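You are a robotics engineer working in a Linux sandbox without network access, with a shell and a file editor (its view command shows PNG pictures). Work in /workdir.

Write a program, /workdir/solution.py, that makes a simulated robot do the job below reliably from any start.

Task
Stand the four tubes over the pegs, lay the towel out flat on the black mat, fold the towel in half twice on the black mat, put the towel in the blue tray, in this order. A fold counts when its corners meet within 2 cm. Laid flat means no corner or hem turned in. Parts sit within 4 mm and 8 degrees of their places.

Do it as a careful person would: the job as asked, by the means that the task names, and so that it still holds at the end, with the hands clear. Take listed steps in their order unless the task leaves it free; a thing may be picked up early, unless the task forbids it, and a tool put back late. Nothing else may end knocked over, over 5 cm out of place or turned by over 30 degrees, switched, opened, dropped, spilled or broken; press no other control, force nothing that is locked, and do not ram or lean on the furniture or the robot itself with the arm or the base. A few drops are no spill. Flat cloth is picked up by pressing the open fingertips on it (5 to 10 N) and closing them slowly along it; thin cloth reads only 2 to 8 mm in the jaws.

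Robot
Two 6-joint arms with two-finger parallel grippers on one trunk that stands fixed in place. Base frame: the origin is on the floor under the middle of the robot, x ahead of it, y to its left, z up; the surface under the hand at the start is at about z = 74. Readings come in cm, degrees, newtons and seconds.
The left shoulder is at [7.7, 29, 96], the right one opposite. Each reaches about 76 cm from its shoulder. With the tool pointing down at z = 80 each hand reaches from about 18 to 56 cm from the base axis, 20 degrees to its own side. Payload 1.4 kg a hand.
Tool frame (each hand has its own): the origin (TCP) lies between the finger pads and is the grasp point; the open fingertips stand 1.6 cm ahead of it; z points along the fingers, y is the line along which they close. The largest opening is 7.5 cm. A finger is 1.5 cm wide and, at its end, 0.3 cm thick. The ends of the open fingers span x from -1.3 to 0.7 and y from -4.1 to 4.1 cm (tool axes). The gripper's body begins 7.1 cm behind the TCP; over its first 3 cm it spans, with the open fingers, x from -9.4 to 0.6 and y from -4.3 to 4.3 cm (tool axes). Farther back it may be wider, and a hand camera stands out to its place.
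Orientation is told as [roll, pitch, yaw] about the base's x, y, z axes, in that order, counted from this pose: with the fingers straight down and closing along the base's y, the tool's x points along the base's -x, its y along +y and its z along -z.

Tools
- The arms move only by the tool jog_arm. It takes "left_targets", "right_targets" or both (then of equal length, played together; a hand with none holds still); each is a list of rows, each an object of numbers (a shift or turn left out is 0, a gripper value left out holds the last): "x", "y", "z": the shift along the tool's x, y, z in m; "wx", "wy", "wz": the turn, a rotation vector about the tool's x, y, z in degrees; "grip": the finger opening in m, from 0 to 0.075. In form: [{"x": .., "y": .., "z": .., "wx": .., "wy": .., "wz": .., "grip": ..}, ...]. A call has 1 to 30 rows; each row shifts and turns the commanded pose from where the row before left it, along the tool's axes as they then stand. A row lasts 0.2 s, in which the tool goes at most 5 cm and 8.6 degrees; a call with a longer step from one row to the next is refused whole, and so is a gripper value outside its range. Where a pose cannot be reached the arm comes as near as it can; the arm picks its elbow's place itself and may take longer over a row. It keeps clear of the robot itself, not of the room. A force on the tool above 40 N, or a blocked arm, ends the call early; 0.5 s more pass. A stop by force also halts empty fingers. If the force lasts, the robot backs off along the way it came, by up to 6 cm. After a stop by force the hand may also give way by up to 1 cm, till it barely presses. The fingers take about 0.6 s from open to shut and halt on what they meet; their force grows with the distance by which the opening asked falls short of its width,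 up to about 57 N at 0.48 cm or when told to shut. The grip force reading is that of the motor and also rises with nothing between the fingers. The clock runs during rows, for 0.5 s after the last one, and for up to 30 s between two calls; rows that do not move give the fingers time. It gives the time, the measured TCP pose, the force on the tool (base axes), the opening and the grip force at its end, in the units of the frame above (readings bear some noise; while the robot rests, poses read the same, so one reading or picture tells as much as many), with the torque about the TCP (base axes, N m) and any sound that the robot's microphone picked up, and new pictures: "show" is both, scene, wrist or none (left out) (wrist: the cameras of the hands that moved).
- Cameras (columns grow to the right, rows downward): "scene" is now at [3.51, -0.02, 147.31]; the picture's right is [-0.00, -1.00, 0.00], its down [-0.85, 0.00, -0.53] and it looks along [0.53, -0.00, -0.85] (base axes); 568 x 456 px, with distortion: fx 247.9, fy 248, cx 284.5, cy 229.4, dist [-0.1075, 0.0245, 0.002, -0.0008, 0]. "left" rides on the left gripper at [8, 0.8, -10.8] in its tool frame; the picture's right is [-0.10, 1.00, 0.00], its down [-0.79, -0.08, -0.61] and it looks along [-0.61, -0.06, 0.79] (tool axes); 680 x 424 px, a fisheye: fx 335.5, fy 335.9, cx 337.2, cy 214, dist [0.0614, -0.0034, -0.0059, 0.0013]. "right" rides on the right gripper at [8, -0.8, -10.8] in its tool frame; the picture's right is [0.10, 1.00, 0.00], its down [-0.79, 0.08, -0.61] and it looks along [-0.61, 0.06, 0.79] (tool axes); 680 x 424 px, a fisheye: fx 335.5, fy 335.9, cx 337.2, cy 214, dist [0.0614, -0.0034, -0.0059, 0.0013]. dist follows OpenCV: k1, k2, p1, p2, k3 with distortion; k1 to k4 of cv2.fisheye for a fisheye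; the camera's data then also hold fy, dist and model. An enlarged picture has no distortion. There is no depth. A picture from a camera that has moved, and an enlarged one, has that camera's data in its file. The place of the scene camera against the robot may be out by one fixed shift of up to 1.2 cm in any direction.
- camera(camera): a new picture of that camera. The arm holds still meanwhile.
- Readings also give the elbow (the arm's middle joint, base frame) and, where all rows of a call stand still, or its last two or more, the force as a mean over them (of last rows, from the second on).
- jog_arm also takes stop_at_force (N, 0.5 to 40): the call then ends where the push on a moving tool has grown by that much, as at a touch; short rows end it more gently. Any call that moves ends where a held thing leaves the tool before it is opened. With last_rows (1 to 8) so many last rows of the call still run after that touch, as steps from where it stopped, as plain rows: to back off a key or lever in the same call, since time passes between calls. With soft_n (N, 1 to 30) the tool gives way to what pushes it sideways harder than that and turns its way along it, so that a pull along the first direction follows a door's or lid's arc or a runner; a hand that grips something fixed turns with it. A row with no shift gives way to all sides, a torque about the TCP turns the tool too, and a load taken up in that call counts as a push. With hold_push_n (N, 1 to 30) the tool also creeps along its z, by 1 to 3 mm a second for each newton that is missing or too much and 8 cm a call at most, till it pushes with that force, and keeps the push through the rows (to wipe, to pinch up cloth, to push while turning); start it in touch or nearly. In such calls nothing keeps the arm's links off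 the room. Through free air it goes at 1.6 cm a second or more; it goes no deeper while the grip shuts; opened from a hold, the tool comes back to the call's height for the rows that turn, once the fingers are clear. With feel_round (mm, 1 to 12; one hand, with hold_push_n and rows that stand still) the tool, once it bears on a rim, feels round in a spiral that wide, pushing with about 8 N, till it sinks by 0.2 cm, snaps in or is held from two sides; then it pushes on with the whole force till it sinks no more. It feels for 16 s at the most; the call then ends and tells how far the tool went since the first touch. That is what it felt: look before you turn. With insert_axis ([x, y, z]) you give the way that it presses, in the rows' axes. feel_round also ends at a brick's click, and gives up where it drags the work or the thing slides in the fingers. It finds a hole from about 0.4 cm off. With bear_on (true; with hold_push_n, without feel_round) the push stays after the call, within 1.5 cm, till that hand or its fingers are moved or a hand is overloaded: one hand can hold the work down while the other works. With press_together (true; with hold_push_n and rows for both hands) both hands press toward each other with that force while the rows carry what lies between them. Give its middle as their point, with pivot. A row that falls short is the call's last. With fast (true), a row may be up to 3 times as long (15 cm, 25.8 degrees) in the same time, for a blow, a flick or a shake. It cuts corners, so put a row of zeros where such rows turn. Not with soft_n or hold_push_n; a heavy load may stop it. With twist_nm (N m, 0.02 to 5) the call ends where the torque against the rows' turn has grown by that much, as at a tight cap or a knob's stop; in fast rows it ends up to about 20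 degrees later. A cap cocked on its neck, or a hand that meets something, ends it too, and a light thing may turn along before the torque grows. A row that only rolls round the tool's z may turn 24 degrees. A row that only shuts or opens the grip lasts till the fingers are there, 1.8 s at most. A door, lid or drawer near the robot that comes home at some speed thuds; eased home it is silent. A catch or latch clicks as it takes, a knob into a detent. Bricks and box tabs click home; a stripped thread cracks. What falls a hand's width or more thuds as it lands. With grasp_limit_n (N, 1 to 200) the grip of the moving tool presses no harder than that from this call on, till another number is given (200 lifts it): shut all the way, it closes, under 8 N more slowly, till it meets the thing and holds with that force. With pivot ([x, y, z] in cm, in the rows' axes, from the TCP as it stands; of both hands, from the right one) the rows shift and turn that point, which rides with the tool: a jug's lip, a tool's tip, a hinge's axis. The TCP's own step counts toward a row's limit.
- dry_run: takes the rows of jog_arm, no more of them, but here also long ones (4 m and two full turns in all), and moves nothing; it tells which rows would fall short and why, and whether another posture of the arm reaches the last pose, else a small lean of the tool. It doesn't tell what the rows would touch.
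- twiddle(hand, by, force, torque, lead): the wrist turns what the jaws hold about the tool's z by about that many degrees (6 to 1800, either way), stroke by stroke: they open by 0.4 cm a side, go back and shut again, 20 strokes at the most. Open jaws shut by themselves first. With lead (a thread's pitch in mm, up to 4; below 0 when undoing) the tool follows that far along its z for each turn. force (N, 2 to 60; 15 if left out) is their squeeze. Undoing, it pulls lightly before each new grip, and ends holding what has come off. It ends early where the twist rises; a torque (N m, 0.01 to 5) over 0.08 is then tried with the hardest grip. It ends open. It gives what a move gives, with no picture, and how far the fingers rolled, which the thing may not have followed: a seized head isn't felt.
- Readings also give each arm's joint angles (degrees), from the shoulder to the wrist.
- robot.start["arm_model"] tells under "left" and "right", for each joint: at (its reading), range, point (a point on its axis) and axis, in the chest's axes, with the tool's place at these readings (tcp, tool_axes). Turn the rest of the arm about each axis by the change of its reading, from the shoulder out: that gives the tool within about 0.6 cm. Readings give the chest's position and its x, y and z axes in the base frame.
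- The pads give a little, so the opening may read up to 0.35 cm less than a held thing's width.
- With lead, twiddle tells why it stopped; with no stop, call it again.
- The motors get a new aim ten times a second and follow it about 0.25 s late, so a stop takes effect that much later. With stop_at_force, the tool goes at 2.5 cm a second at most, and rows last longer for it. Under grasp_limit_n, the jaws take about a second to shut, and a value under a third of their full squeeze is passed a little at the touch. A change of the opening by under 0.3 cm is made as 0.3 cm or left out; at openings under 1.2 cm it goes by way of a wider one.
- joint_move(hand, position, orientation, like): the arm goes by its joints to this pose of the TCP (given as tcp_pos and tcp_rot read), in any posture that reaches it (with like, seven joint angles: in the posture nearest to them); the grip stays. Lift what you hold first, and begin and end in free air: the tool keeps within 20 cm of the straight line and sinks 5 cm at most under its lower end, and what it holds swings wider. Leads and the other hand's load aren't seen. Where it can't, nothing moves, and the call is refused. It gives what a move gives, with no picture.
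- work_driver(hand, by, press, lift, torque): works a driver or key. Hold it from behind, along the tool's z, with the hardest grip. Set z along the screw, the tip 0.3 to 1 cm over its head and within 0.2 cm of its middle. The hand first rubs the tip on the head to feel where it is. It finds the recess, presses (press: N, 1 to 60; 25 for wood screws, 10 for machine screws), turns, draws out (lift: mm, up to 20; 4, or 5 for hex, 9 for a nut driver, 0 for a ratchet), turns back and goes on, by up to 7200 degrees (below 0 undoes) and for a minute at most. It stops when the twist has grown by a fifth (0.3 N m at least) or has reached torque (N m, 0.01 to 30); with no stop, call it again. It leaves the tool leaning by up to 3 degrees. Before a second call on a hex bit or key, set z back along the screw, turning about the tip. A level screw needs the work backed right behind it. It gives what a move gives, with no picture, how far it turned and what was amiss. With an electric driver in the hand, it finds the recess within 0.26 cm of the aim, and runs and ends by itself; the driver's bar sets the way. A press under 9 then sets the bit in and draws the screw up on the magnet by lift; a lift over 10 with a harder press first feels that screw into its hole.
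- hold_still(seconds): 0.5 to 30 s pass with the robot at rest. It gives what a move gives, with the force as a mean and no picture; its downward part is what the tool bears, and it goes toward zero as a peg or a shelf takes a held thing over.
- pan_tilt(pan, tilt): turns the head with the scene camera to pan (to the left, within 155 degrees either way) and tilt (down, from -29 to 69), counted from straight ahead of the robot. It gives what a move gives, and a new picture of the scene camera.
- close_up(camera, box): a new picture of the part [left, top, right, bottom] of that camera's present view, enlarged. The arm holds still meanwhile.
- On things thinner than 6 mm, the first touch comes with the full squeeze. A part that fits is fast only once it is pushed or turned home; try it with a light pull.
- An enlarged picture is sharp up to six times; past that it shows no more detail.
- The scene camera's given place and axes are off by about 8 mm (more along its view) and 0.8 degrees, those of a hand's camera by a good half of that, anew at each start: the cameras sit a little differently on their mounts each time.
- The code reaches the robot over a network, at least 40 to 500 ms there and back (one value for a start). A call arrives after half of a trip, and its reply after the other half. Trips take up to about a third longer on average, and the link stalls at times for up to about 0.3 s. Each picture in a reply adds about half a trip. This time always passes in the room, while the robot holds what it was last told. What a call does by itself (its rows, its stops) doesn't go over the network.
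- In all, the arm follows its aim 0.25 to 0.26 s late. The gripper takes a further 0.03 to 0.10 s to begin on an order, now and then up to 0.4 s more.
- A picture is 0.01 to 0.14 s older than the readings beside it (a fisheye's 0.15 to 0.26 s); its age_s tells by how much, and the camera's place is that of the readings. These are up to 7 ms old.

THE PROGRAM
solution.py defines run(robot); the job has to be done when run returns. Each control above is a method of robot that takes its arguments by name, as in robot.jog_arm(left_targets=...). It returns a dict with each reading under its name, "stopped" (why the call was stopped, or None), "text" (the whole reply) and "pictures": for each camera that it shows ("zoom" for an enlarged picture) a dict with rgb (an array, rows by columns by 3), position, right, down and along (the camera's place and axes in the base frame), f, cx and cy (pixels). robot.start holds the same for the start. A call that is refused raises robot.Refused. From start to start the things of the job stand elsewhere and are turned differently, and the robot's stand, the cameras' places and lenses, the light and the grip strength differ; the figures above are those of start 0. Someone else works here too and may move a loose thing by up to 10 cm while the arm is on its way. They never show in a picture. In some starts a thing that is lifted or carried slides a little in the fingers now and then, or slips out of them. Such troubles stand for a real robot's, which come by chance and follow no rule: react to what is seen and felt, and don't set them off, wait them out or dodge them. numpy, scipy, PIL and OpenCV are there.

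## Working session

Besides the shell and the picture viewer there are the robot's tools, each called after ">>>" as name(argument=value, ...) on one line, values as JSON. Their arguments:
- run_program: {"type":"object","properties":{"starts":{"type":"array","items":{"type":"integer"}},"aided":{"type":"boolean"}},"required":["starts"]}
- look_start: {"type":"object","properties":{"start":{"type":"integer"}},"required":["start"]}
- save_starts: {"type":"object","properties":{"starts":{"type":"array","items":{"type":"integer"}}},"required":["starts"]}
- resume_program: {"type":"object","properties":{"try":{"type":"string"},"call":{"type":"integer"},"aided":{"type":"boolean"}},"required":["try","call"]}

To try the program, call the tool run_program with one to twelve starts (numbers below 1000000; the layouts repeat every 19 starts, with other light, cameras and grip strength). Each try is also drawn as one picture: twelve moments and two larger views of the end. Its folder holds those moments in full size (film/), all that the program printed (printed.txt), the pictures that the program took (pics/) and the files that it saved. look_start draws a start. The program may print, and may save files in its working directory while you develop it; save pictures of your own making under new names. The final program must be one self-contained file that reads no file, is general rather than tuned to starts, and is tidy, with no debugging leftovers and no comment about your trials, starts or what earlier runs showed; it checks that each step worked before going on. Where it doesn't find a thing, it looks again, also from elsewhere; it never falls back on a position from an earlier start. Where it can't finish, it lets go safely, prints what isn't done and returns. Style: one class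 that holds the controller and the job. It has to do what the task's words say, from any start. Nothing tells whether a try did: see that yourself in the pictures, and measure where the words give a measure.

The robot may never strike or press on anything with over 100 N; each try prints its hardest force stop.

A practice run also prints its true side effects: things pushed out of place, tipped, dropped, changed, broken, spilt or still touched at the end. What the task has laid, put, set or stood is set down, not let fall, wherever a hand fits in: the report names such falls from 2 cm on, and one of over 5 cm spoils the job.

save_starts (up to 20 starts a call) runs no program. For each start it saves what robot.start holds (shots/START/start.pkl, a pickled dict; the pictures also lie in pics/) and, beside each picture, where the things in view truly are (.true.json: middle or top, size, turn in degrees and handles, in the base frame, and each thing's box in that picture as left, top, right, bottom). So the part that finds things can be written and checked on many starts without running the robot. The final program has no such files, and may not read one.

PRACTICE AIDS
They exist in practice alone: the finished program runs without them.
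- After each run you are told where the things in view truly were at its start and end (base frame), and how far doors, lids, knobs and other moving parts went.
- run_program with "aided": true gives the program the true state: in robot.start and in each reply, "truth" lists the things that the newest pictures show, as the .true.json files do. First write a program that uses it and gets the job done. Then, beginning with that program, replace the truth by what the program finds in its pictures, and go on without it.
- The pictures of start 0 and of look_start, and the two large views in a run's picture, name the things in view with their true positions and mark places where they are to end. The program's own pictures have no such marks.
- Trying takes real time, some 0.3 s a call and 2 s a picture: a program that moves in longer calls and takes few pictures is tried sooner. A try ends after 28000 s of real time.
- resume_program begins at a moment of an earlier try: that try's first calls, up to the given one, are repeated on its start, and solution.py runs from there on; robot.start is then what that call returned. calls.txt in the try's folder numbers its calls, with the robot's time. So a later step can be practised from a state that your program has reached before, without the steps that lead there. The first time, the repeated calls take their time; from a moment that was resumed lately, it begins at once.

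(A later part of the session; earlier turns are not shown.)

```bash
cd /workdir; cat src/i_fold.py dev/bench.py dev/e45.py dev/mixin.py dev/build.sh
```

```text
    # ----------------------------------------------------------- folding the towel

    def touch(self, hand, spot, force, other=None):
        """Press the shut fingertips onto the cloth at a spot, as upright as there is room, clear of the other hand's pose."""
        heading, lean = self.every(self.bearing(hand, spot) + np.arange(-90, 91, 15), range(-10, 41, 10))
        frames, cost = self.axes(heading, lean), 0.5 * np.abs(lean) + 0.1 * np.abs(heading - heading.mean())
        frame = frames[self.best(hand, [spot, spot + 8 * UP], frames, cost, other)[0]]
        self.sweep({hand: self.at_tip(spot + 7 * UP, frame)}, grip=0)
        self.move(hand, self.at_tip(spot + 2 * UP, frame), step=2.5)
        self.settle(hand)
        self.move(hand, self.at_tip(spot, frame), step=0.7)
        self.follow({hand: [self.goal[hand]]}, press=force)

    def withdraw(self, hand):
        p, frame = self.aim(hand)
        self.move(hand, (p + 2 * UP, frame), step=1)
        self.move(hand, (p + 9 * UP, frame))

    def fold_over(self, holds, ways, tilt, bulge=0.0):
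        """Lead the held edges in an arch over their ways (hand: start and end), tilting the fingers back that far.

        bulge is how far the arch leans away from the robot.
        """
        arches = {}
        for hand, (start, end) in ways.items():
            way = end - start
            arches[hand] = [(start + part * way + max(height * self.length(way), 1.35) * UP + bulging * bulge * AHEAD,
                             self.turn(tilted * tilt * np.cross(UP, self.unit(way))) @ holds[hand]["frame"])
                            for part, height, bulging, tilted in FOLD]
        self.lead_tips(arches, step=2)
        self.settle(*holds)
        if not all(map(self.holding, holds)):
            raise Blocked("the towel slipped out of the fingers")

    def fold_first(self, corners):
        """Fold the far edge onto the near one, with a hand at each corner."""
        near, far = corners[:2], corners[2:]
        toward, along = self.unit((near - far).sum(0)), self.unit(far[1] - far[0])
        holds = {hand: self.hold(hand, corner + 1.5 * SIDE[hand] * along, toward, 2.5, 1) for hand, corner in zip(HANDS, far)}
        self.pinch(holds)
        if not self.lift(holds):
            self.let_go(dict.fromkeys(HANDS, -toward))
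            return False
        across = self.length(holds["left"]["tip"] - holds["right"]["tip"]) / 2 * self.unit(near[0] - near[1])
        ends = {hand: near.mean(0) + SIDE[hand] * across - self.P["short"] * toward for hand in HANDS}
        self.fold_over(holds, {hand: (holds[hand]["tip"], ends[hand]) for hand in HANDS}, 30)
        self.let_go(dict.fromkeys(HANDS, toward), self.P["low1"])
        return True

    def fold_second(self, left, right):
        """Fold the left end onto the right one, given the corners at both, while the right hand holds the towel down."""
        along = self.unit(right - left)
        edge = left + 1.3 * np.cross(UP, along)
        holds = {"left": self.hold("left", edge, along, 4.2, 0.8, 4.5, offs=[0])}
        self.touch("right", edge + 27 * along + 0.3 * UP, 12, self.at_tip(holds["left"]["tip"], holds["left"]["frame"]))
        self.pinch(holds)
        start = np.r_[self.tip("left")[:2], MAT_Z]
        held = self.lift(holds, 1.5)
        self.withdraw("right")
        self.park("right")
        if not held:
            self.let_go({"left": -along}, low=0.8)
            return False
        end = right + (start - left) - (2 * (start - left) @ along + self.P["extra"]) * along
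        self.fold_over(holds, {"left": (start, end)}, 20, 5)
        self.let_go({"left": along}, 1.1, 0.8)
        return True

    # ------------------------------------------------------ the towel into the tray

    def draw_into_tray(self, plan):
        """Pinch the folded towel in the middle of its last fold, and draw it over the rim into the tray."""
        middle, along = self.find_tray()
        points = plan["grid"][plan["cloth"]]
        points = points[np.abs(points[:, 0] - np.percentile(points[:, 0], (2, 98)).mean()) < 1]
        holds = {"left": self.hold("left", points[points[:, 1].argmax()], -LEFT, self.P["deep"], self.P["out"], self.P["dip"], offs=[0])}
        self.pinch(holds, self.P["force"])
        if not self.lift(holds):
            self.let_go({"left": LEFT}, low=1.2)
            return None

        def over(way):
            frame = self.about(2, self.heading(along) - 90) @ holds["left"]["frame"]
            return [(middle + far * along + height * UP, frame) for far, height in way]

        self.lead_tips({"left": [(self.tip("left") + [0, 3, 2], holds["left"]["frame"]), *over([(-17, 6)])]}, step=2)
        self.call("hold_still", seconds=0.5)
        middle, along = self.fit_tray(self.look("left")) or (middle, along)
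        self.lead_tips({"left": over([(-14, 6), (-3, 6), (4.3, 4.8), (6.3, 1.3)])}, step=2)
        self.grip({"left": 2.5})
        self.tabs.pop("left")
        self.withdraw("left")
        return middle, along
WAYS=np.array([-AHEAD,AHEAD,LEFT,-LEFT])
def layers(j):
    C=j.corners_true()[0]
    return None if C is None else C[j.order][[1,3,2,0]]
def R(x): return None if x is None else np.round(x,1).tolist()
def rec(j,tag,**kw):
    L=layers(j); j.log('REC',json.dumps(dict(tag=tag,round=j.round,P=j.P,pic=j.last,L=R(L),**{k:R(v) for k,v in kw.items()})))
import json
def once(j):
    j.tag='see'; plan,C=j.spread_towel(); T=j.corners_true()[0]; j.order=np.linalg.norm(C[:,None]-T,axis=2).argmin(1)
    m=np.array(j.margins(plan)); F=[j.top_corner(plan,WAYS[[a,b]],m[[a,b]]) for a,b in ((0,2),(0,3),(1,2),(1,3))]
    rec(j,'flat',C=C,F=F,m=m); j.C,j.F,j.m=C,F,m; j.save(f'flat{j.round}')
    j.tag='fold1'
    if not j.fold_first(np.r_[F[:2],C[2:]]): return j.log('MISS fold1')
    plan=j.see_towel(); T=[j.top_corner(plan,WAYS[[0,b]],m[[1,b]]) for b in (2,3)]
    rec(j,'fold1',TL=T[0],TR=T[1],area=plan['area']); j.save(f'fold1{j.round}')
    j.tag='fold2'
    if not j.fold_second(F[0],F[1]): return j.log('MISS fold2')
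    plan=j.see_towel(); T=j.top_corner(plan,WAYS[[0,3]],m[[0,2]])
    rec(j,'fold2',T=T,area=plan['area']); j.save(f'fold2{j.round}')
    tray=j.draw_into_tray(plan)
    if tray is None: return j.log('MISS tray')
    p,d=tray; plan=j.see_from_hand('left',p,(14,16),TRAY_FLOOR+0.9); T=j.top_corner(plan,np.array([np.cross(UP,d),-d]),m[[0,2]]); t=j.truth('blue tray')
    rec(j,'tray',T=T,area=plan['area'],p=p,yaw=j.heading(d),true=np.r_[j.cal(t[0]['centre']),t[0]['yaw']+180] if t else None); j.save(f'tray{j.round}'); j.park('left')
def main(j):
    j.calibrate(); j.true_scene(); j.save('cal'); j.round=0
    while j.now['t']<UNTIL:
        j.P=params(j.no+j.round*5)
        try: once(j)
        except Blocked: j.put_down()
        j.round+=1
UNTIL=750
def params(n):
    deep,out,dip,force=((2.0,0.6,7,5),(2.6,0.9,7,6),(1.6,0.6,5,4))[n%3]
    return dict(short=(2.3,2.9)[n%2],low1=0.5,extra=(0.3,0.8)[n//2%2],deep=deep,out=out,dip=dip,force=force)

import pickle, time, sys, os
np.set_printoptions(precision=2, suppress=True, linewidth=200)
class Dev(Job):
    def __init__(self, robot):
        super().__init__(robot); self.calls = 0; self.t0 = time.time(); self.logf = open('log.txt', 'w'); self.tag = ''
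        os.makedirs('v', exist_ok=True)
    def log(self, *a):
        print(f"[{self.calls} t={self.now.get('t')} rt={time.time()-self.t0:.0f}]", *a, file=self.logf, flush=True)
    def call(self, tool, **kw):
        r = super().call(tool, **kw); self.calls += 1
        known = ('left_', 'right_', 'chest', 'head pan', 'left joints', 'right joints')
        odd = {k: v for k, v in r.items() if not k.startswith(known) and k not in ('t', 'text', 'pictures', 'truth', 'taken', 'stops so far') and v}
        if odd: self.log('ODD', tool, odd)
        return r
    def look(self, camera, box=None):
        v = super().look(camera, box)
        d = {k: x for k, x in v.items() if k != 'rgb'}; d['truth'] = self.now.get('truth'); d['mat'] = self.mat; d['gain'] = self.gains[camera]
        d['hands'] = {h: self.pose(h) for h in HANDS}; d['widths'] = {h: self.now.get(h + '_width') for h in HANDS}
        name = f'v/{self.calls:04d}_{camera}' + ('' if box is None else '_z')
        pickle.dump(d, open(name + '.pkl', 'wb')); cv2.imwrite(name + '.png', np.round(v['rgb'] / d['gain'])[:, :, ::-1].astype(np.uint8)); self.last = v['name'] = name
        return v
    def say(self, h, tag=''):
        p, R = self.pose(h); g, G = self.aim(h)
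        self.log(tag, h, 'tip', self.tip(h), 'err', p - g, 'z', R[:, 2], 'x', R[:, 0], 'F', np.array(self.now[h + '_contact_force']), 'w', self.now[h + '_width'], 'g', self.now[h + '_gripper_force'])
    def save(self, name):
        d = {k: v for k, v in self.__dict__.items() if k not in ('robot', 'logf', 't0', 'nudges')}
        pickle.dump(d, open(f'state_{name}.pkl', 'wb')); self.log('SAVED', name)
    def restore(self, run, name):
        self.__dict__.update(pickle.load(open(f'/workdir/runs/{run}/state_{name}.pkl', 'rb')))
        self.now.update(self.robot.start)
        if isinstance(self.obstacles, dict): self.obstacles = list(self.obstacles.values())
    def truth(self, name):
        return [t for t in (self.now.get('truth') or []) if t['name'] == name]
    def cal(self, p):
        T = np.array(self.mat_true)
        return (np.asarray(p, float) - T) @ self.turn([0, 0, self.mat[2]]).T + [self.mat[0], self.mat[1], MAT_Z]
    def corners_true(self):
        t = self.truth('towel')
        if self.truth('black mat'): self.mat_true = self.truth('black mat')[0]['top']
        return (self.cal(t[0]['own_corners']), t[0]['lies_open']) if t else (None, None)
    def note(self, tag):
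        c, o = self.corners_true()
        self.log('shot', self.last, tag, '[[]]' if c is None else c.round(1).tolist(), o or 0, None if c is None else np.linalg.norm(c - np.roll(c, -1, 0), axis=1))
    def shot(self, pts, tag):
        v = self.close_look(self.overview, pts); self.note(tag); return v
    def hang(self):
        w = super().hang(); self.log('MARK hung', w); return w
    def trail(self, hand):
        self.log('TRAIL', hand, self.now[hand + '_width']); super().trail(hand)
    def put_down(self):
        self.log('BLOCKED', sys.exc_info()[1]); super().put_down()
    def see_towel(self, z=MAT_Z + 0.3, tag=None):
        plan = super().see_towel(z); self.note(tag or self.tag or 'see')
        self.log('corners', round(plan['area']), [(c['tip'][:2].round(1).tolist(), round(c['doubt'], 1), round(c['missing'], 1)) for c in plan['corners']])
        return plan
    def lift(self, holds, *a):
        ok = super().lift(holds, *a)
        for h in holds: self.say(h, f'PINCH {ok} room {holds[h]["room"]:.1f} at {holds[h]["tip"]}')
        return ok
    @property
    def no(self): return int(os.getcwd().split('start')[-1])
    @property
    def run_no(self): return int(os.getcwd().split('/')[-1][:3])
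    def true_scene(self):
        self.look('scene'); self.corners_true(); self.see_tubes()
    def see_tubes(self):
        b = super().see_tubes(); self.log('BENCH', b['covered'], len(b['pegs']), [t[:2].round(1).tolist() for t in b['tubes']]); return b
    def move_tube(self, hand, tube, peg, height, A, B):
        self.log('PLAN', tube, peg, height, 'lean', round(np.degrees(np.arcsin(-A[2, 0]))), 'heads', [round(float(self.heading(F[:, 1]) - 90)) for F in (A, B)], 'rooms', self.room(hand, (tube + height * UP, A)).round(1), self.room(hand, (peg + height * UP, B)).round(1))
        super().move_tube(hand, tube, peg, height, A, B)
    def review_tube(self, hand, view):
        a = self.tube; super().review_tube(hand, view); self.log('REVIEW', a[0], self.tube[0] - a[0], self.tube[1] - a[1], 'foot', self.held_tube(hand)[0], 'err', self.pose(hand)[0] - self.aim(hand)[0])
    def fit_peg(self, view, foot, *a):
        g = super().fit_peg(view, foot, *a)
        if a: self.log('PEG', g if g is None else g - foot)
        return g
    def fit_tube(self, view, foot, axis=UP, doubt=(1, 1, .01, .01, .01)):
        g = super().fit_tube(view, foot, axis, doubt)
        if doubt[2] == 0.5: self.log('TUBE', g and (g[0] - foot, g[2]))
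        return g
def run(robot):
    j = Dev(robot)
    try: main(j)
    except Exception as e:
        import traceback; j.log('CRASH', traceback.format_exc()); print('CRASH', repr(e)[:80])
#!/bin/bash
# usage: build.sh experiment.py ...
cd /workdir; cat src/*.py dev/mixin.py "$@" > solution.py; python3 -m py_compile solution.py; rm -rf __pycache__; python3 -m pyflakes solution.py 2>/dev/null | grep -i undefined
```

```bash
cd /workdir; cat src/g_cloth_see.py; cat src/d_cam.py
```

```text
    # ------------------------------------------------------------ seeing the towel

    def plan_view(self, view, middle, half, z=MAT_Z):
        """A picture laid onto the level z as seen from above: rows along x, columns along y."""
        x, y = (middle[i] + np.arange(-half[i], half[i], CELL) for i in (0, 1))
        grid = np.stack([*np.meshgrid(x, y, indexing="ij"), np.full((len(x), len(y)), z)], -1)
        rgb = cv2.remap(view["rgb"], self.project(view, grid).astype(np.float32), None, cv2.INTER_CUBIC)
        return rgb, grid

    def cloth(self, rgb, dark):
        """Where a picture in which the mat is that dark shows the towel's white or red, and how red it is."""
        light, over_red, over_blue = self.tints(rgb, 0.8)
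        pale = (light > 1.8 * dark) & (over_red + over_blue < 0.22) & (over_blue > -0.2) & (over_red < 0.12)
        red = (over_red < -0.15) & (over_blue < 0.25) & (light * np.exp(-over_red) > 1.4 * dark)
        cloth = ndimage.binary_fill_holes(ndimage.binary_closing(ndimage.binary_opening(pale | red), iterations=2))
        white = np.percentile(-over_red[cloth], 30) if cloth.any() else 0
        return cloth, np.where(cloth, -over_red - white, 0)

    @staticmethod
    def sample(plan, image, points):
        """The values that an image of a plan view has at points."""
        cells = (np.asarray(points)[..., :2] - plan["grid"][0, 0, :2]) / CELL
        return ndimage.map_coordinates(image, np.moveaxis(cells, -1, 0), order=1, output=float, cval=-9)

    def towel_plan(self, view, middle, half, z, dark=None):
        """The towel, lying at about the height z, as seen from above; dark is the mat's brightness, if it is not in view."""
        rgb, grid = self.plan_view(view, middle, half, z)
        cloth, red = self.cloth(rgb, dark or np.percentile(rgb[50:-50, 50:-50, 1], 20) + 4)
        for x, y, *_ in self.obstacles:
            cloth &= self.length(grid[..., :2] - [x, y]) > 5.5
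        cloth = self.largest(cloth)
        inside = CELL * (ndimage.distance_transform_edt(cloth) - ndimage.distance_transform_edt(~cloth))
        plan = dict(rgb=rgb, grid=grid, cloth=cloth, red=red * cloth, inside=inside, area=cloth.sum() * CELL ** 2)
        return dict(plan, crossings=self.crossings(plan))

    def crossings(self, plan):
        """The crossings of the red stripes: each one's point and the directions of its two stripes."""
        red = ndimage.gaussian_filter(plan["red"], 0.15 / CELL)
        peaks = (red == ndimage.maximum_filter(red, round(1.5 / CELL))) & (red > 0.45)
        headings = np.arange(0, 180, 3)
        arms = np.r_[-1.5:-0.6:0.2, 0.7:1.6:0.2][:, None, None] * self.level(headings)
        square = np.abs(np.abs(headings[:, None] - headings) - 90)
        found = []
        for point in plan["grid"][peaks]:
            stripe = np.minimum(self.sample(plan, plan["red"], point + arms), 0.3).mean(0)
            pair = np.argmax(np.where(square < 35, stripe[:, None] + stripe - 2e-5 * square ** 2, -1))
            found.append((point, self.level(headings[list(divmod(pair, len(headings)))])))
        return found

    def hems(self, plan, point, directions):
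        """How far the cloth goes on from a point in some directions; 9 where that is more than a check."""
        steps = np.arange(0, CHECK, 0.05)
        outside = self.sample(plan, plan["inside"], point + steps[:, None, None] * directions) < 0
        return np.where(outside.any(0), steps[outside.argmax(0)], 9)

    def corners(self, plan):
        """The towel's corners that lie open on the mat, told from the ends of folds by their stripes.

        Each has its tip, the directions of its two edges, a doubt, and how much of the tip is missing.
        """
        found = []
        for (point, stripes), signs in itertools.product(plan["crossings"], itertools.product((1, -1), repeat=2)):
            edges = stripes * np.array(signs)[:, None]
            hems = self.hems(plan, point, -edges)
            tip = point - hems @ edges
            rim = self.sample(plan, plan["inside"], tip + np.arange(1, 6)[:, None, None] * edges)
            missing = -self.sample(plan, plan["inside"], [tip])[0]
            doubt = (3 * np.abs(hems - np.clip(hems, *HEM)).sum() + 2 * max(3.6 - hems.sum(), 0)
                     + 2 * abs(edges[0] @ edges[1]) + 3 * np.minimum(np.abs(rim), 1).mean() + max(missing, 0))
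            if doubt < 3:
                found.append(dict(tip=tip, edges=edges, doubt=doubt, missing=missing))
        found.sort(key=lambda corner: corner["doubt"])
        return [corner for i, corner in enumerate(found)
                if all(self.length(corner["tip"] - better["tip"]) > 2 for better in found[:i])]

    def margins(self, plan):
        """How far the outermost stripes of the flat towel are from its near, far, left and right edge."""
        hems = np.array([self.hems(plan, point, np.array([-AHEAD, AHEAD, LEFT, -LEFT])) for point, _ in plan["crossings"]])
        return [np.median(side[side < HEM[1] + 0.6]) for side in hems.T]

    def top_corner(self, plan, outward, margins):
        """Where a corner of the uppermost layer would lie if it were pressed flat; None if that is not seen.

        outward are the directions out over its two edges, margins those of these edges.  The outermost
        crossing tells, if the next one inward bears it out: else it may belong to a lower layer.
        """
        tips = []
        for point, stripes in plan["crossings"]:
            along = outward @ stripes.T
            ways = self.unit((stripes * np.sign(along)[..., None])[[0, 1], np.abs(along).argmax(1)] + outward)
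            tips.append(point * [1, 1, 0] + MAT_Z * UP + (np.add(margins, [[0], [CHECK]]) - 0.15) @ ways)
        first, second = np.moveaxis(np.reshape(tips, (-1, 2, 3)), 1, 0)
        agreed = (self.length(first[:, None] - second) < 1.6).any(1) & (self.sample(plan, plan["inside"], first) > -2.2)
        alone = self.sample(plan, plan["inside"], second) > -1
        tips = np.r_[first[agreed], second[alone]]
        scores = tips @ outward.sum(0) + 2.5 * (np.arange(len(tips)) < agreed.sum())
        return tips[scores.argmax()] if len(tips) else None

    def farthest(self, plan, direction):
        """The towel's farthest point in a direction, told like a corner."""
        points = plan["grid"][plan["cloth"]]
        tip = points[np.argmax(points @ direction)]
        inward = self.heading(points[self.length(points - tip) < 3.5].mean(0) - tip)
        return dict(tip=tip, edges=self.level(inward + np.array([45, -45])), doubt=4, missing=0)

    def tips(self, plan):
        """The open corners, and the other points that stick out."""
        found = list(plan["corners"])
        for direction in self.level(np.arange(0, 360, 45)):
            tip = self.farthest(plan, direction)
            if all(self.length(tip["tip"] - known["tip"]) > 4 for known in found):
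                found.append(tip)
        return found

    def see_towel(self, z=MAT_Z + 0.3):
        """A new look at the mat and the table beyond it: their plan view, with the towel's open corners."""
        middle, half = self.mat[:2] + [3, 0], self.mat[3:] + [6, 2.5]
        view = self.close_look(self.overview, [*middle, z] + np.stack(self.every((-1, 1), (-1, 1), [0]), -1) * [*half, 0])
        plan = self.towel_plan(view, middle, half, z)
        return dict(plan, corners=self.corners(plan))

    def flat(self, plan, leeway):
        """The corners (near left and right, far left and right) if the towel lies flat and square on the mat."""
        whole = [corner["tip"] for corner in plan["corners"] if corner["missing"] < 0.6 + 0.5 * leeway]
        if len(whole) != 4 or plan["area"] < (0.985 - 0.01 * leeway) * TOWEL[0] * TOWEL[1]:
            return None
        near, far = np.split(np.array(sorted(whole, key=lambda tip: tip[0])), 2)
        corners = np.r_[near[np.argsort(-near[:, 1])], far[np.argsort(-far[:, 1])]] * [1, 1, 0] + MAT_Z * UP
        on_mat = np.all(np.abs((corners[:, :2] - self.mat[:2]) @ self.about(2, self.mat[2])[:2, :2]) < self.mat[3:] - 0.6)
        sides = np.r_[corners[::2, 1] - corners[1::2, 1] - TOWEL[0], corners[2:, 0] - corners[:2, 0] - TOWEL[1]]
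        return corners if on_mat and sides.min() > -1.4 - leeway and near[:, 0].min() > 27.5 - leeway else None

    def find_heap(self):
        """The middle of the heaped towel, known by its red stripes."""
        middle, half = np.array([50, self.mat[1] + 4, TABLE_Z + 2.5]), np.array([32, 45, 0])
        for shift in (0, 12, -12):
            view = self.close_look(self.overview, middle + np.stack(self.every((-1, 1), (-1, 1), [0]), -1) * half)
            rgb, grid = self.plan_view(view, middle, half, middle[2])
            stripes = ndimage.binary_opening(self.cloth(rgb, GREY)[1] > 0.2) & (grid[..., 1] < self.wall)
            patch = self.largest(ndimage.distance_transform_edt(~stripes) < 2.5 / CELL) & stripes
            if patch.sum() * CELL ** 2 > 5:
                return np.percentile(grid[patch], (2, 98), axis=0).mean(0)
            self.sweep({hand: (self.parked(hand)[0] + [6, shift - 12, 0], self.parked(hand)[1]) for hand in HANDS})
            self.call("hold_still", seconds=0.5)
        raise Unfinished("the towel was not found")


    def fit_tray(self, view):
        """The middle of the tray's floor and the direction of its length; None if too little of its blue is seen."""
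        rgb, grid = (image[::3, ::3] for image in self.plan_view(view, (45, self.mat[1] + 5), (35, 55), (TABLE_Z + TRAY_RIM) / 2))
        signs = (self.tints(rgb)[2] < -0.25).astype(np.float32) - self.table_and_grey(rgb)[0]
        patch, fits = np.stack(np.meshgrid(*[np.arange(-18, 18.1, 3 * CELL)] * 2, indexing="ij"), -1), []
        for heading in range(0, 180, 2):
            out = (np.abs(patch @ self.about(2, heading)[:2, :2]) - TRAY - 0.3).max(-1)
            score = cv2.filter2D(signs, -1, np.where(out < 0, 1.0, -1.0 * (out < 1.5)), borderType=cv2.BORDER_CONSTANT)
            fits.append((score.max() * (3 * CELL) ** 2, heading, grid.reshape(-1, 3)[score.argmax()]))
        score, heading, middle = max(fits, key=lambda fit: fit[0])
        return (np.r_[middle[:2], TRAY_FLOOR], self.level(heading)) if score > 150 else None

    def find_tray(self):
        """Look for the tray from the head, then from the left hand, till it is seen."""
        tray = self.fit_tray(self.look("scene"))
        for x in (30, 42):
            if tray is None:
                self.sweep({"left": (np.array([x, self.mat[1] + 25, TABLE_Z + 24]), self.axes())}, grip=7.5)
                self.call("hold_still", seconds=0.5)
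                tray = self.fit_tray(self.look("left")) or self.fit_tray(self.look("scene"))
        if tray is None:
            raise Unfinished("the tray was not found")
        return tray

    def see_from_hand(self, hand, middle, half, z):
        """The plan view of the towel about a point, as a hand's camera sees it from above."""
        spot = np.r_[middle[:2], TABLE_Z + 17]
        self.sweep({hand: self.easy(hand, spot, self.axes(), self.axes())}, grip=7.5)
        self.call("hold_still", seconds=0.5)
        return self.towel_plan(self.look(hand), middle, half, z, GREY)

    # ------------------------------------------------------------------- cameras

    def look(self, camera, box=None):
        """A new picture, whole or of a box, with the camera's calibrated place."""
        if box is None:
            picture = self.call("camera", camera=camera)["pictures"][camera]
        else:
            picture = self.call("close_up", camera=camera, box=[int(v) for v in box])["pictures"]["zoom"]
        told = (np.array(picture["position"]), np.column_stack([picture[k] for k in ("right", "down", "along")]))
        view = dict(picture, camera=camera, told=told, joints=None if camera == "scene" else self.joints(camera))
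        view["place"] = self.camera_place(view, self.scene_error if camera == "scene" else self.arm_error[camera])
        if camera not in self.gains:
            self.gains[camera] = GREY / self.own_grey(view)
        gains = self.gains[camera]
        view["rgb"] = np.minimum(picture["rgb"] * gains, 255 * gains.min()).astype(np.float32)  # glare stays white
        return view

    def own_grey(self, view):
        """The colour that dark grey has in a whole picture: the robot's plate, or for a hand's camera the mat."""
        a, b, _, d = PLATE_TOP if view["camera"] == "scene" else self.mat_corners()
        u, v = self.every(*[np.linspace(0.15, 0.85, 30)] * 2)
        pixels = self.project(view, a + np.outer(u, b - a) + np.outer(v, d - a)).astype(int)
        columns, rows = pixels[((pixels >= 0) & (pixels < view["rgb"].shape[1::-1])).all(1)].T
        colours = cv2.blur(view["rgb"].astype(np.float32), (5, 5))[rows, columns] + 1
        return np.median(colours / colours[:, 1:2], axis=0) * np.median(colours[:, 1])

    def camera_place(self, view, error):
        p, frame = view["told"]
        if view["camera"] != "scene":
            read, read_frame = self.chain(view["camera"], view["joints"])[0]
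            true, true_frame = self.true_pose(view["camera"], view["joints"], error)
            shift = true_frame @ read_frame.T
            p, frame = true + shift @ (p - read), shift @ frame
        return p + frame @ error[-6:-3], frame @ self.turn(error[-3:])

    @staticmethod
    def project(view, points):
        """Pixels of points."""
        local = (np.asarray(points, float) - view["place"][0]) @ view["place"][1]
        x, y, z = np.moveaxis(local, -1, 0)
        k, model = view.get("dist"), view.get("model")
        if model == "fisheye":
            r = np.hypot(x, y) + 1e-9
            angle = np.arctan2(r, z)
            scale = angle * np.polyval([*k[::-1], 1], angle ** 2) / r
            x, y = x * scale, y * scale
        else:
            x, y = x / np.maximum(z, 1e-3), y / np.maximum(z, 1e-3)
        if model == "radial":
            r2 = x * x + y * y
            scale = np.polyval([k[4], k[1], k[0], 1], r2)
            x, y = (x * scale + 2 * k[2] * x * y + k[3] * (r2 + 2 * x * x),
                    y * scale + k[2] * (r2 + 2 * y * y) + 2 * k[3] * x * y)
        return np.stack([view["cx"] + view["f"] * x, view["cy"] + view.get("fy", view["f"]) * y], -1)

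    def rays(self, view, pixels):
        """Directions of pixels, in the camera's own axes."""
        flat = np.asarray(pixels, float).reshape(-1, 1, 2)
        matrix = np.array([[view["f"], 0, view["cx"]], [0, view.get("fy", view["f"]), view["cy"]], [0, 0, 1.0]])
        undo = cv2.fisheye.undistortPoints if view.get("model") == "fisheye" else cv2.undistortPoints
        xy = undo(flat, matrix, np.array(view.get("dist", np.zeros(5)), float)).reshape(np.shape(pixels))
        return self.unit(np.concatenate([xy, np.ones_like(xy[..., :1])], -1))

    def at_height(self, view, pixels, z):
        """The points at the height z that pixels show."""
        p, frame = view["place"]
        d = self.rays(view, pixels) @ frame.T
        return p + d * ((z - p[2]) / np.minimum(d[..., 2], -1e-3))[..., None]

    def close_look(self, view, points):
        """An enlarged picture, from the camera of a whole view, that takes in the points."""
        height, width = view["rgb"].shape[:2]
        pixels = self.project(view, points)
        middle = (pixels.min(0) + pixels.max(0)) / 2
        half = np.maximum(np.ptp(pixels, axis=0) / 2, 30)
        low, high = np.maximum(middle - half, 0), np.minimum(middle + half, [width, height])
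        return self.look(view["camera"], [*low, *high])

    @staticmethod
    def tints(rgb, blur=1.0):
        """Brightness, and the log ratios of green to red and of green to blue."""
        r, g, b = np.moveaxis(cv2.GaussianBlur(np.maximum(rgb, 0), (0, 0), blur) + 4, -1, 0)
        return g, np.log(g / r), np.log(g / b)

    def table_and_grey(self, rgb):
        light, over_red, over_blue = self.tints(rgb)
        green = over_red + over_blue
        table = (green > 0.24) & (over_red > 0.1) & (over_blue > 0.02)
        grey = (np.abs(green) < 0.16) & (np.abs(over_red - over_blue) < 0.3) & (light < 2.1 * GREY)
        return ndimage.binary_opening(table), ndimage.binary_opening(grey)

    def table_top(self, view):
        """Where a picture shows the table's green, and all that lies within its outline."""
        table = self.largest(self.table_and_grey(view["rgb"])[0])
        within = np.zeros(table.shape, np.uint8)
        if table.any():
            cv2.fillConvexPoly(within, cv2.convexHull(np.argwhere(table)[:, ::-1].copy()), 1)
        return table, within > 0

    # --------------------------------------------------------------- calibration

    def mat_corners(self, mat=None, grow=0.0):
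        x, y, yaw, depth, width = self.mat if mat is None else mat
        signs = np.array([[1, -1, 0], [1, 1, 0], [-1, 1, 0], [-1, -1, 0]])
        return [x, y, MAT_Z] + (signs * [depth + grow, width + grow, 0]) @ self.turn([0, 0, yaw]).T

    def find_mat(self, view):
        """The mat is the largest dark patch that the table's green surrounds."""
        dark = self.table_and_grey(view["rgb"])[1] & self.table_top(view)[1]
        patch = self.largest(ndimage.binary_opening(dark, iterations=4))
        if patch.sum() < 2000:
            return None
        points = self.at_height(view, np.argwhere(patch)[:, ::-1], MAT_Z)[:, :2].astype(np.float32)
        (x, y), size, yaw = cv2.minAreaRect(points)
        quarters = int(round(yaw / 90))
        return np.array([x, y, yaw - 90 * quarters, *np.roll(size, quarters) / 2])

    @staticmethod
    def largest(mask):
        labels, count = ndimage.label(mask)
        return labels == 1 + np.argmax(np.bincount(labels.ravel())[1:]) if count else mask

    def mat_edges(self, view):
        """Rays to the mat's edges in a picture, as a list of (edge's number, rays)."""
        table, grey = self.table_and_grey(view["rgb"])
        green = self.tints(view["rgb"])[0]
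        slope = np.stack([cv2.Sobel(green, cv2.CV_32F, 1, 0), cv2.Sobel(green, cv2.CV_32F, 0, 1)], -1) / 8
        steep = np.linalg.norm(slope, axis=-1)
        usable = np.pad(np.ones(np.subtract(steep.shape, 14), np.uint8), 7)
        if view.get("model") == "fisheye":
            cv2.fillPoly(usable, [OWN_HAND], 0)
        rows, columns = np.nonzero(usable & (steep > 2))
        across = np.round(5 * self.unit(slope[rows, columns])).astype(int)
        between = table[rows + across[:, 1], columns + across[:, 0]] & grey[rows - across[:, 1], columns - across[:, 0]]
        rows, columns = rows[between], columns[between]
        if len(rows) < 50:
            return []
        pixels, out, here = np.c_[columns, rows], self.unit(slope[rows, columns]), steep[rows, columns]
        before, after = (ndimage.map_coordinates(steep, (pixels + s * out).T[::-1], order=1) for s in (-1, 1))
        crest = (here > before) & (here >= after)
        pixels = (pixels + out * (0.5 * (before - after) / (before - 2 * here + after - 1e-6))[:, None])[crest]
        rays, outer = self.rays(view, pixels), self.rays(view, pixels + out[crest])
        corners = (self.mat_corners() - view["place"][0]) @ view["place"][1]
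        inward = self.unit(np.cross(np.roll(corners, -1, 0), corners))
        within = (rays @ inward.T > -0.17).all(1)
        found, dice = [], np.random.default_rng(0)
        for edge, normal in enumerate(inward):
            mine = rays[within & (np.abs(rays @ normal) < 0.17) & (self.unit(outer - rays) @ normal < -0.85)]
            if len(mine) < 40:
                continue
            planes = self.unit(np.cross(*mine[dice.integers(len(mine), size=(2, 150))]))
            hits = (np.abs(planes @ mine.T) * view["f"] < 0.7) & (np.abs(planes @ normal) > 0.98)[:, None]
            mine = mine[hits[hits.sum(1).argmax()]]
            if len(mine) >= 40:
                _, along, plane = np.linalg.svd(mine, full_matrices=False)[2]
                ends = mine[np.argsort(mine @ along)[[len(mine) // 8, -len(mine) // 8]]]
                found.append((edge, ends - np.outer(ends @ plane, plane)))
        return found

    def sight_mat(self, view):
        edges = self.mat_edges(view)
        self.sightings.append(({k: view[k] for k in ("camera", "told", "joints")}, edges))
        return len(edges)

    def adjust(self):
        """Fit the mat and the errors of arms and cameras to all sightings of the mat's edges."""
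        size = len(ARM_DOUBT)
        doubt = np.r_[ARM_DOUBT, ARM_DOUBT, SCENE_DOUBT]

        def split(x):
            return {"left": x[:size], "right": x[size:2 * size], "scene": x[2 * size:-5]}, x[-5:]

        def misses(x):
            errors, mat = split(x)
            corners, out = self.mat_corners(mat), []
            for view, edges in self.sightings:
                p, frame = self.camera_place(view, errors[view["camera"]])
                sides = np.roll(corners, -1, 0) - corners
                facing = np.cross(sides, p - corners)[:, 2:] < 0  # there the mat's foot is seen
                normals = self.unit(np.cross(corners - facing * UP * (MAT_Z - TABLE_Z) - p, sides)) @ frame
                noise = 0.0005 if view["camera"] == "scene" else 0.004
                out += [rays @ normals[edge] / noise for edge, rays in edges]
            out = np.concatenate(out)
            return np.r_[out / (1 + (out / 3) ** 2) ** 0.25, x[:-5] / doubt, (mat - self.mat) / 5]

        start = np.r_[self.arm_error["left"], self.arm_error["right"], self.scene_error, self.mat]
        errors, self.mat = split(least_squares(misses, start, method="lm", ftol=1e-4).x)
        self.scene_error = errors.pop("scene")
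        self.arm_error = errors

    def calibrate(self):
        """Show the mat to every camera from several postures and fit the robot's errors to it."""
        for hand in HANDS:
            self.take_over(hand, self.joints_for(hand, self.parked(hand)))
        for pan in (0, 10, -10):
            self.call("pan_tilt", pan=pan, tilt=58)
            self.call("hold_still", seconds=0.5)
            self.overview = self.look("scene")
            self.mat = self.find_mat(self.overview)
            if self.mat is not None:
                break
        else:
            raise Unfinished("the mat was not found")
        self.sight_mat(self.close_look(self.overview, self.mat_corners(grow=3)))
        for hand, side in zip(HANDS, (1, -1)):
            for dx, dy, z, heading, lean, tip in CALIBRATION:
                p = np.array([max(self.mat[0] + dx, 24), self.mat[1] + side * dy, TABLE_Z + z])
                pose = p, self.axes(-side * heading, lean, -side * tip)
                if self.room(hand, pose) > 0.7:
                    with contextlib.suppress(Blocked):
                        self.sweep({hand: pose}, grip=7.5)
                        self.call("hold_still", seconds=0.5)
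                        self.sight_mat(self.look(hand))
            self.park(hand)
        self.adjust()
        self.overview["place"] = self.camera_place(self.overview, self.scene_error)
        green = np.argwhere(self.table_top(self.overview)[0])[:, ::-1]
        self.wall = np.percentile(self.at_height(self.overview, green, TABLE_Z)[:, 1], 99.8)
```

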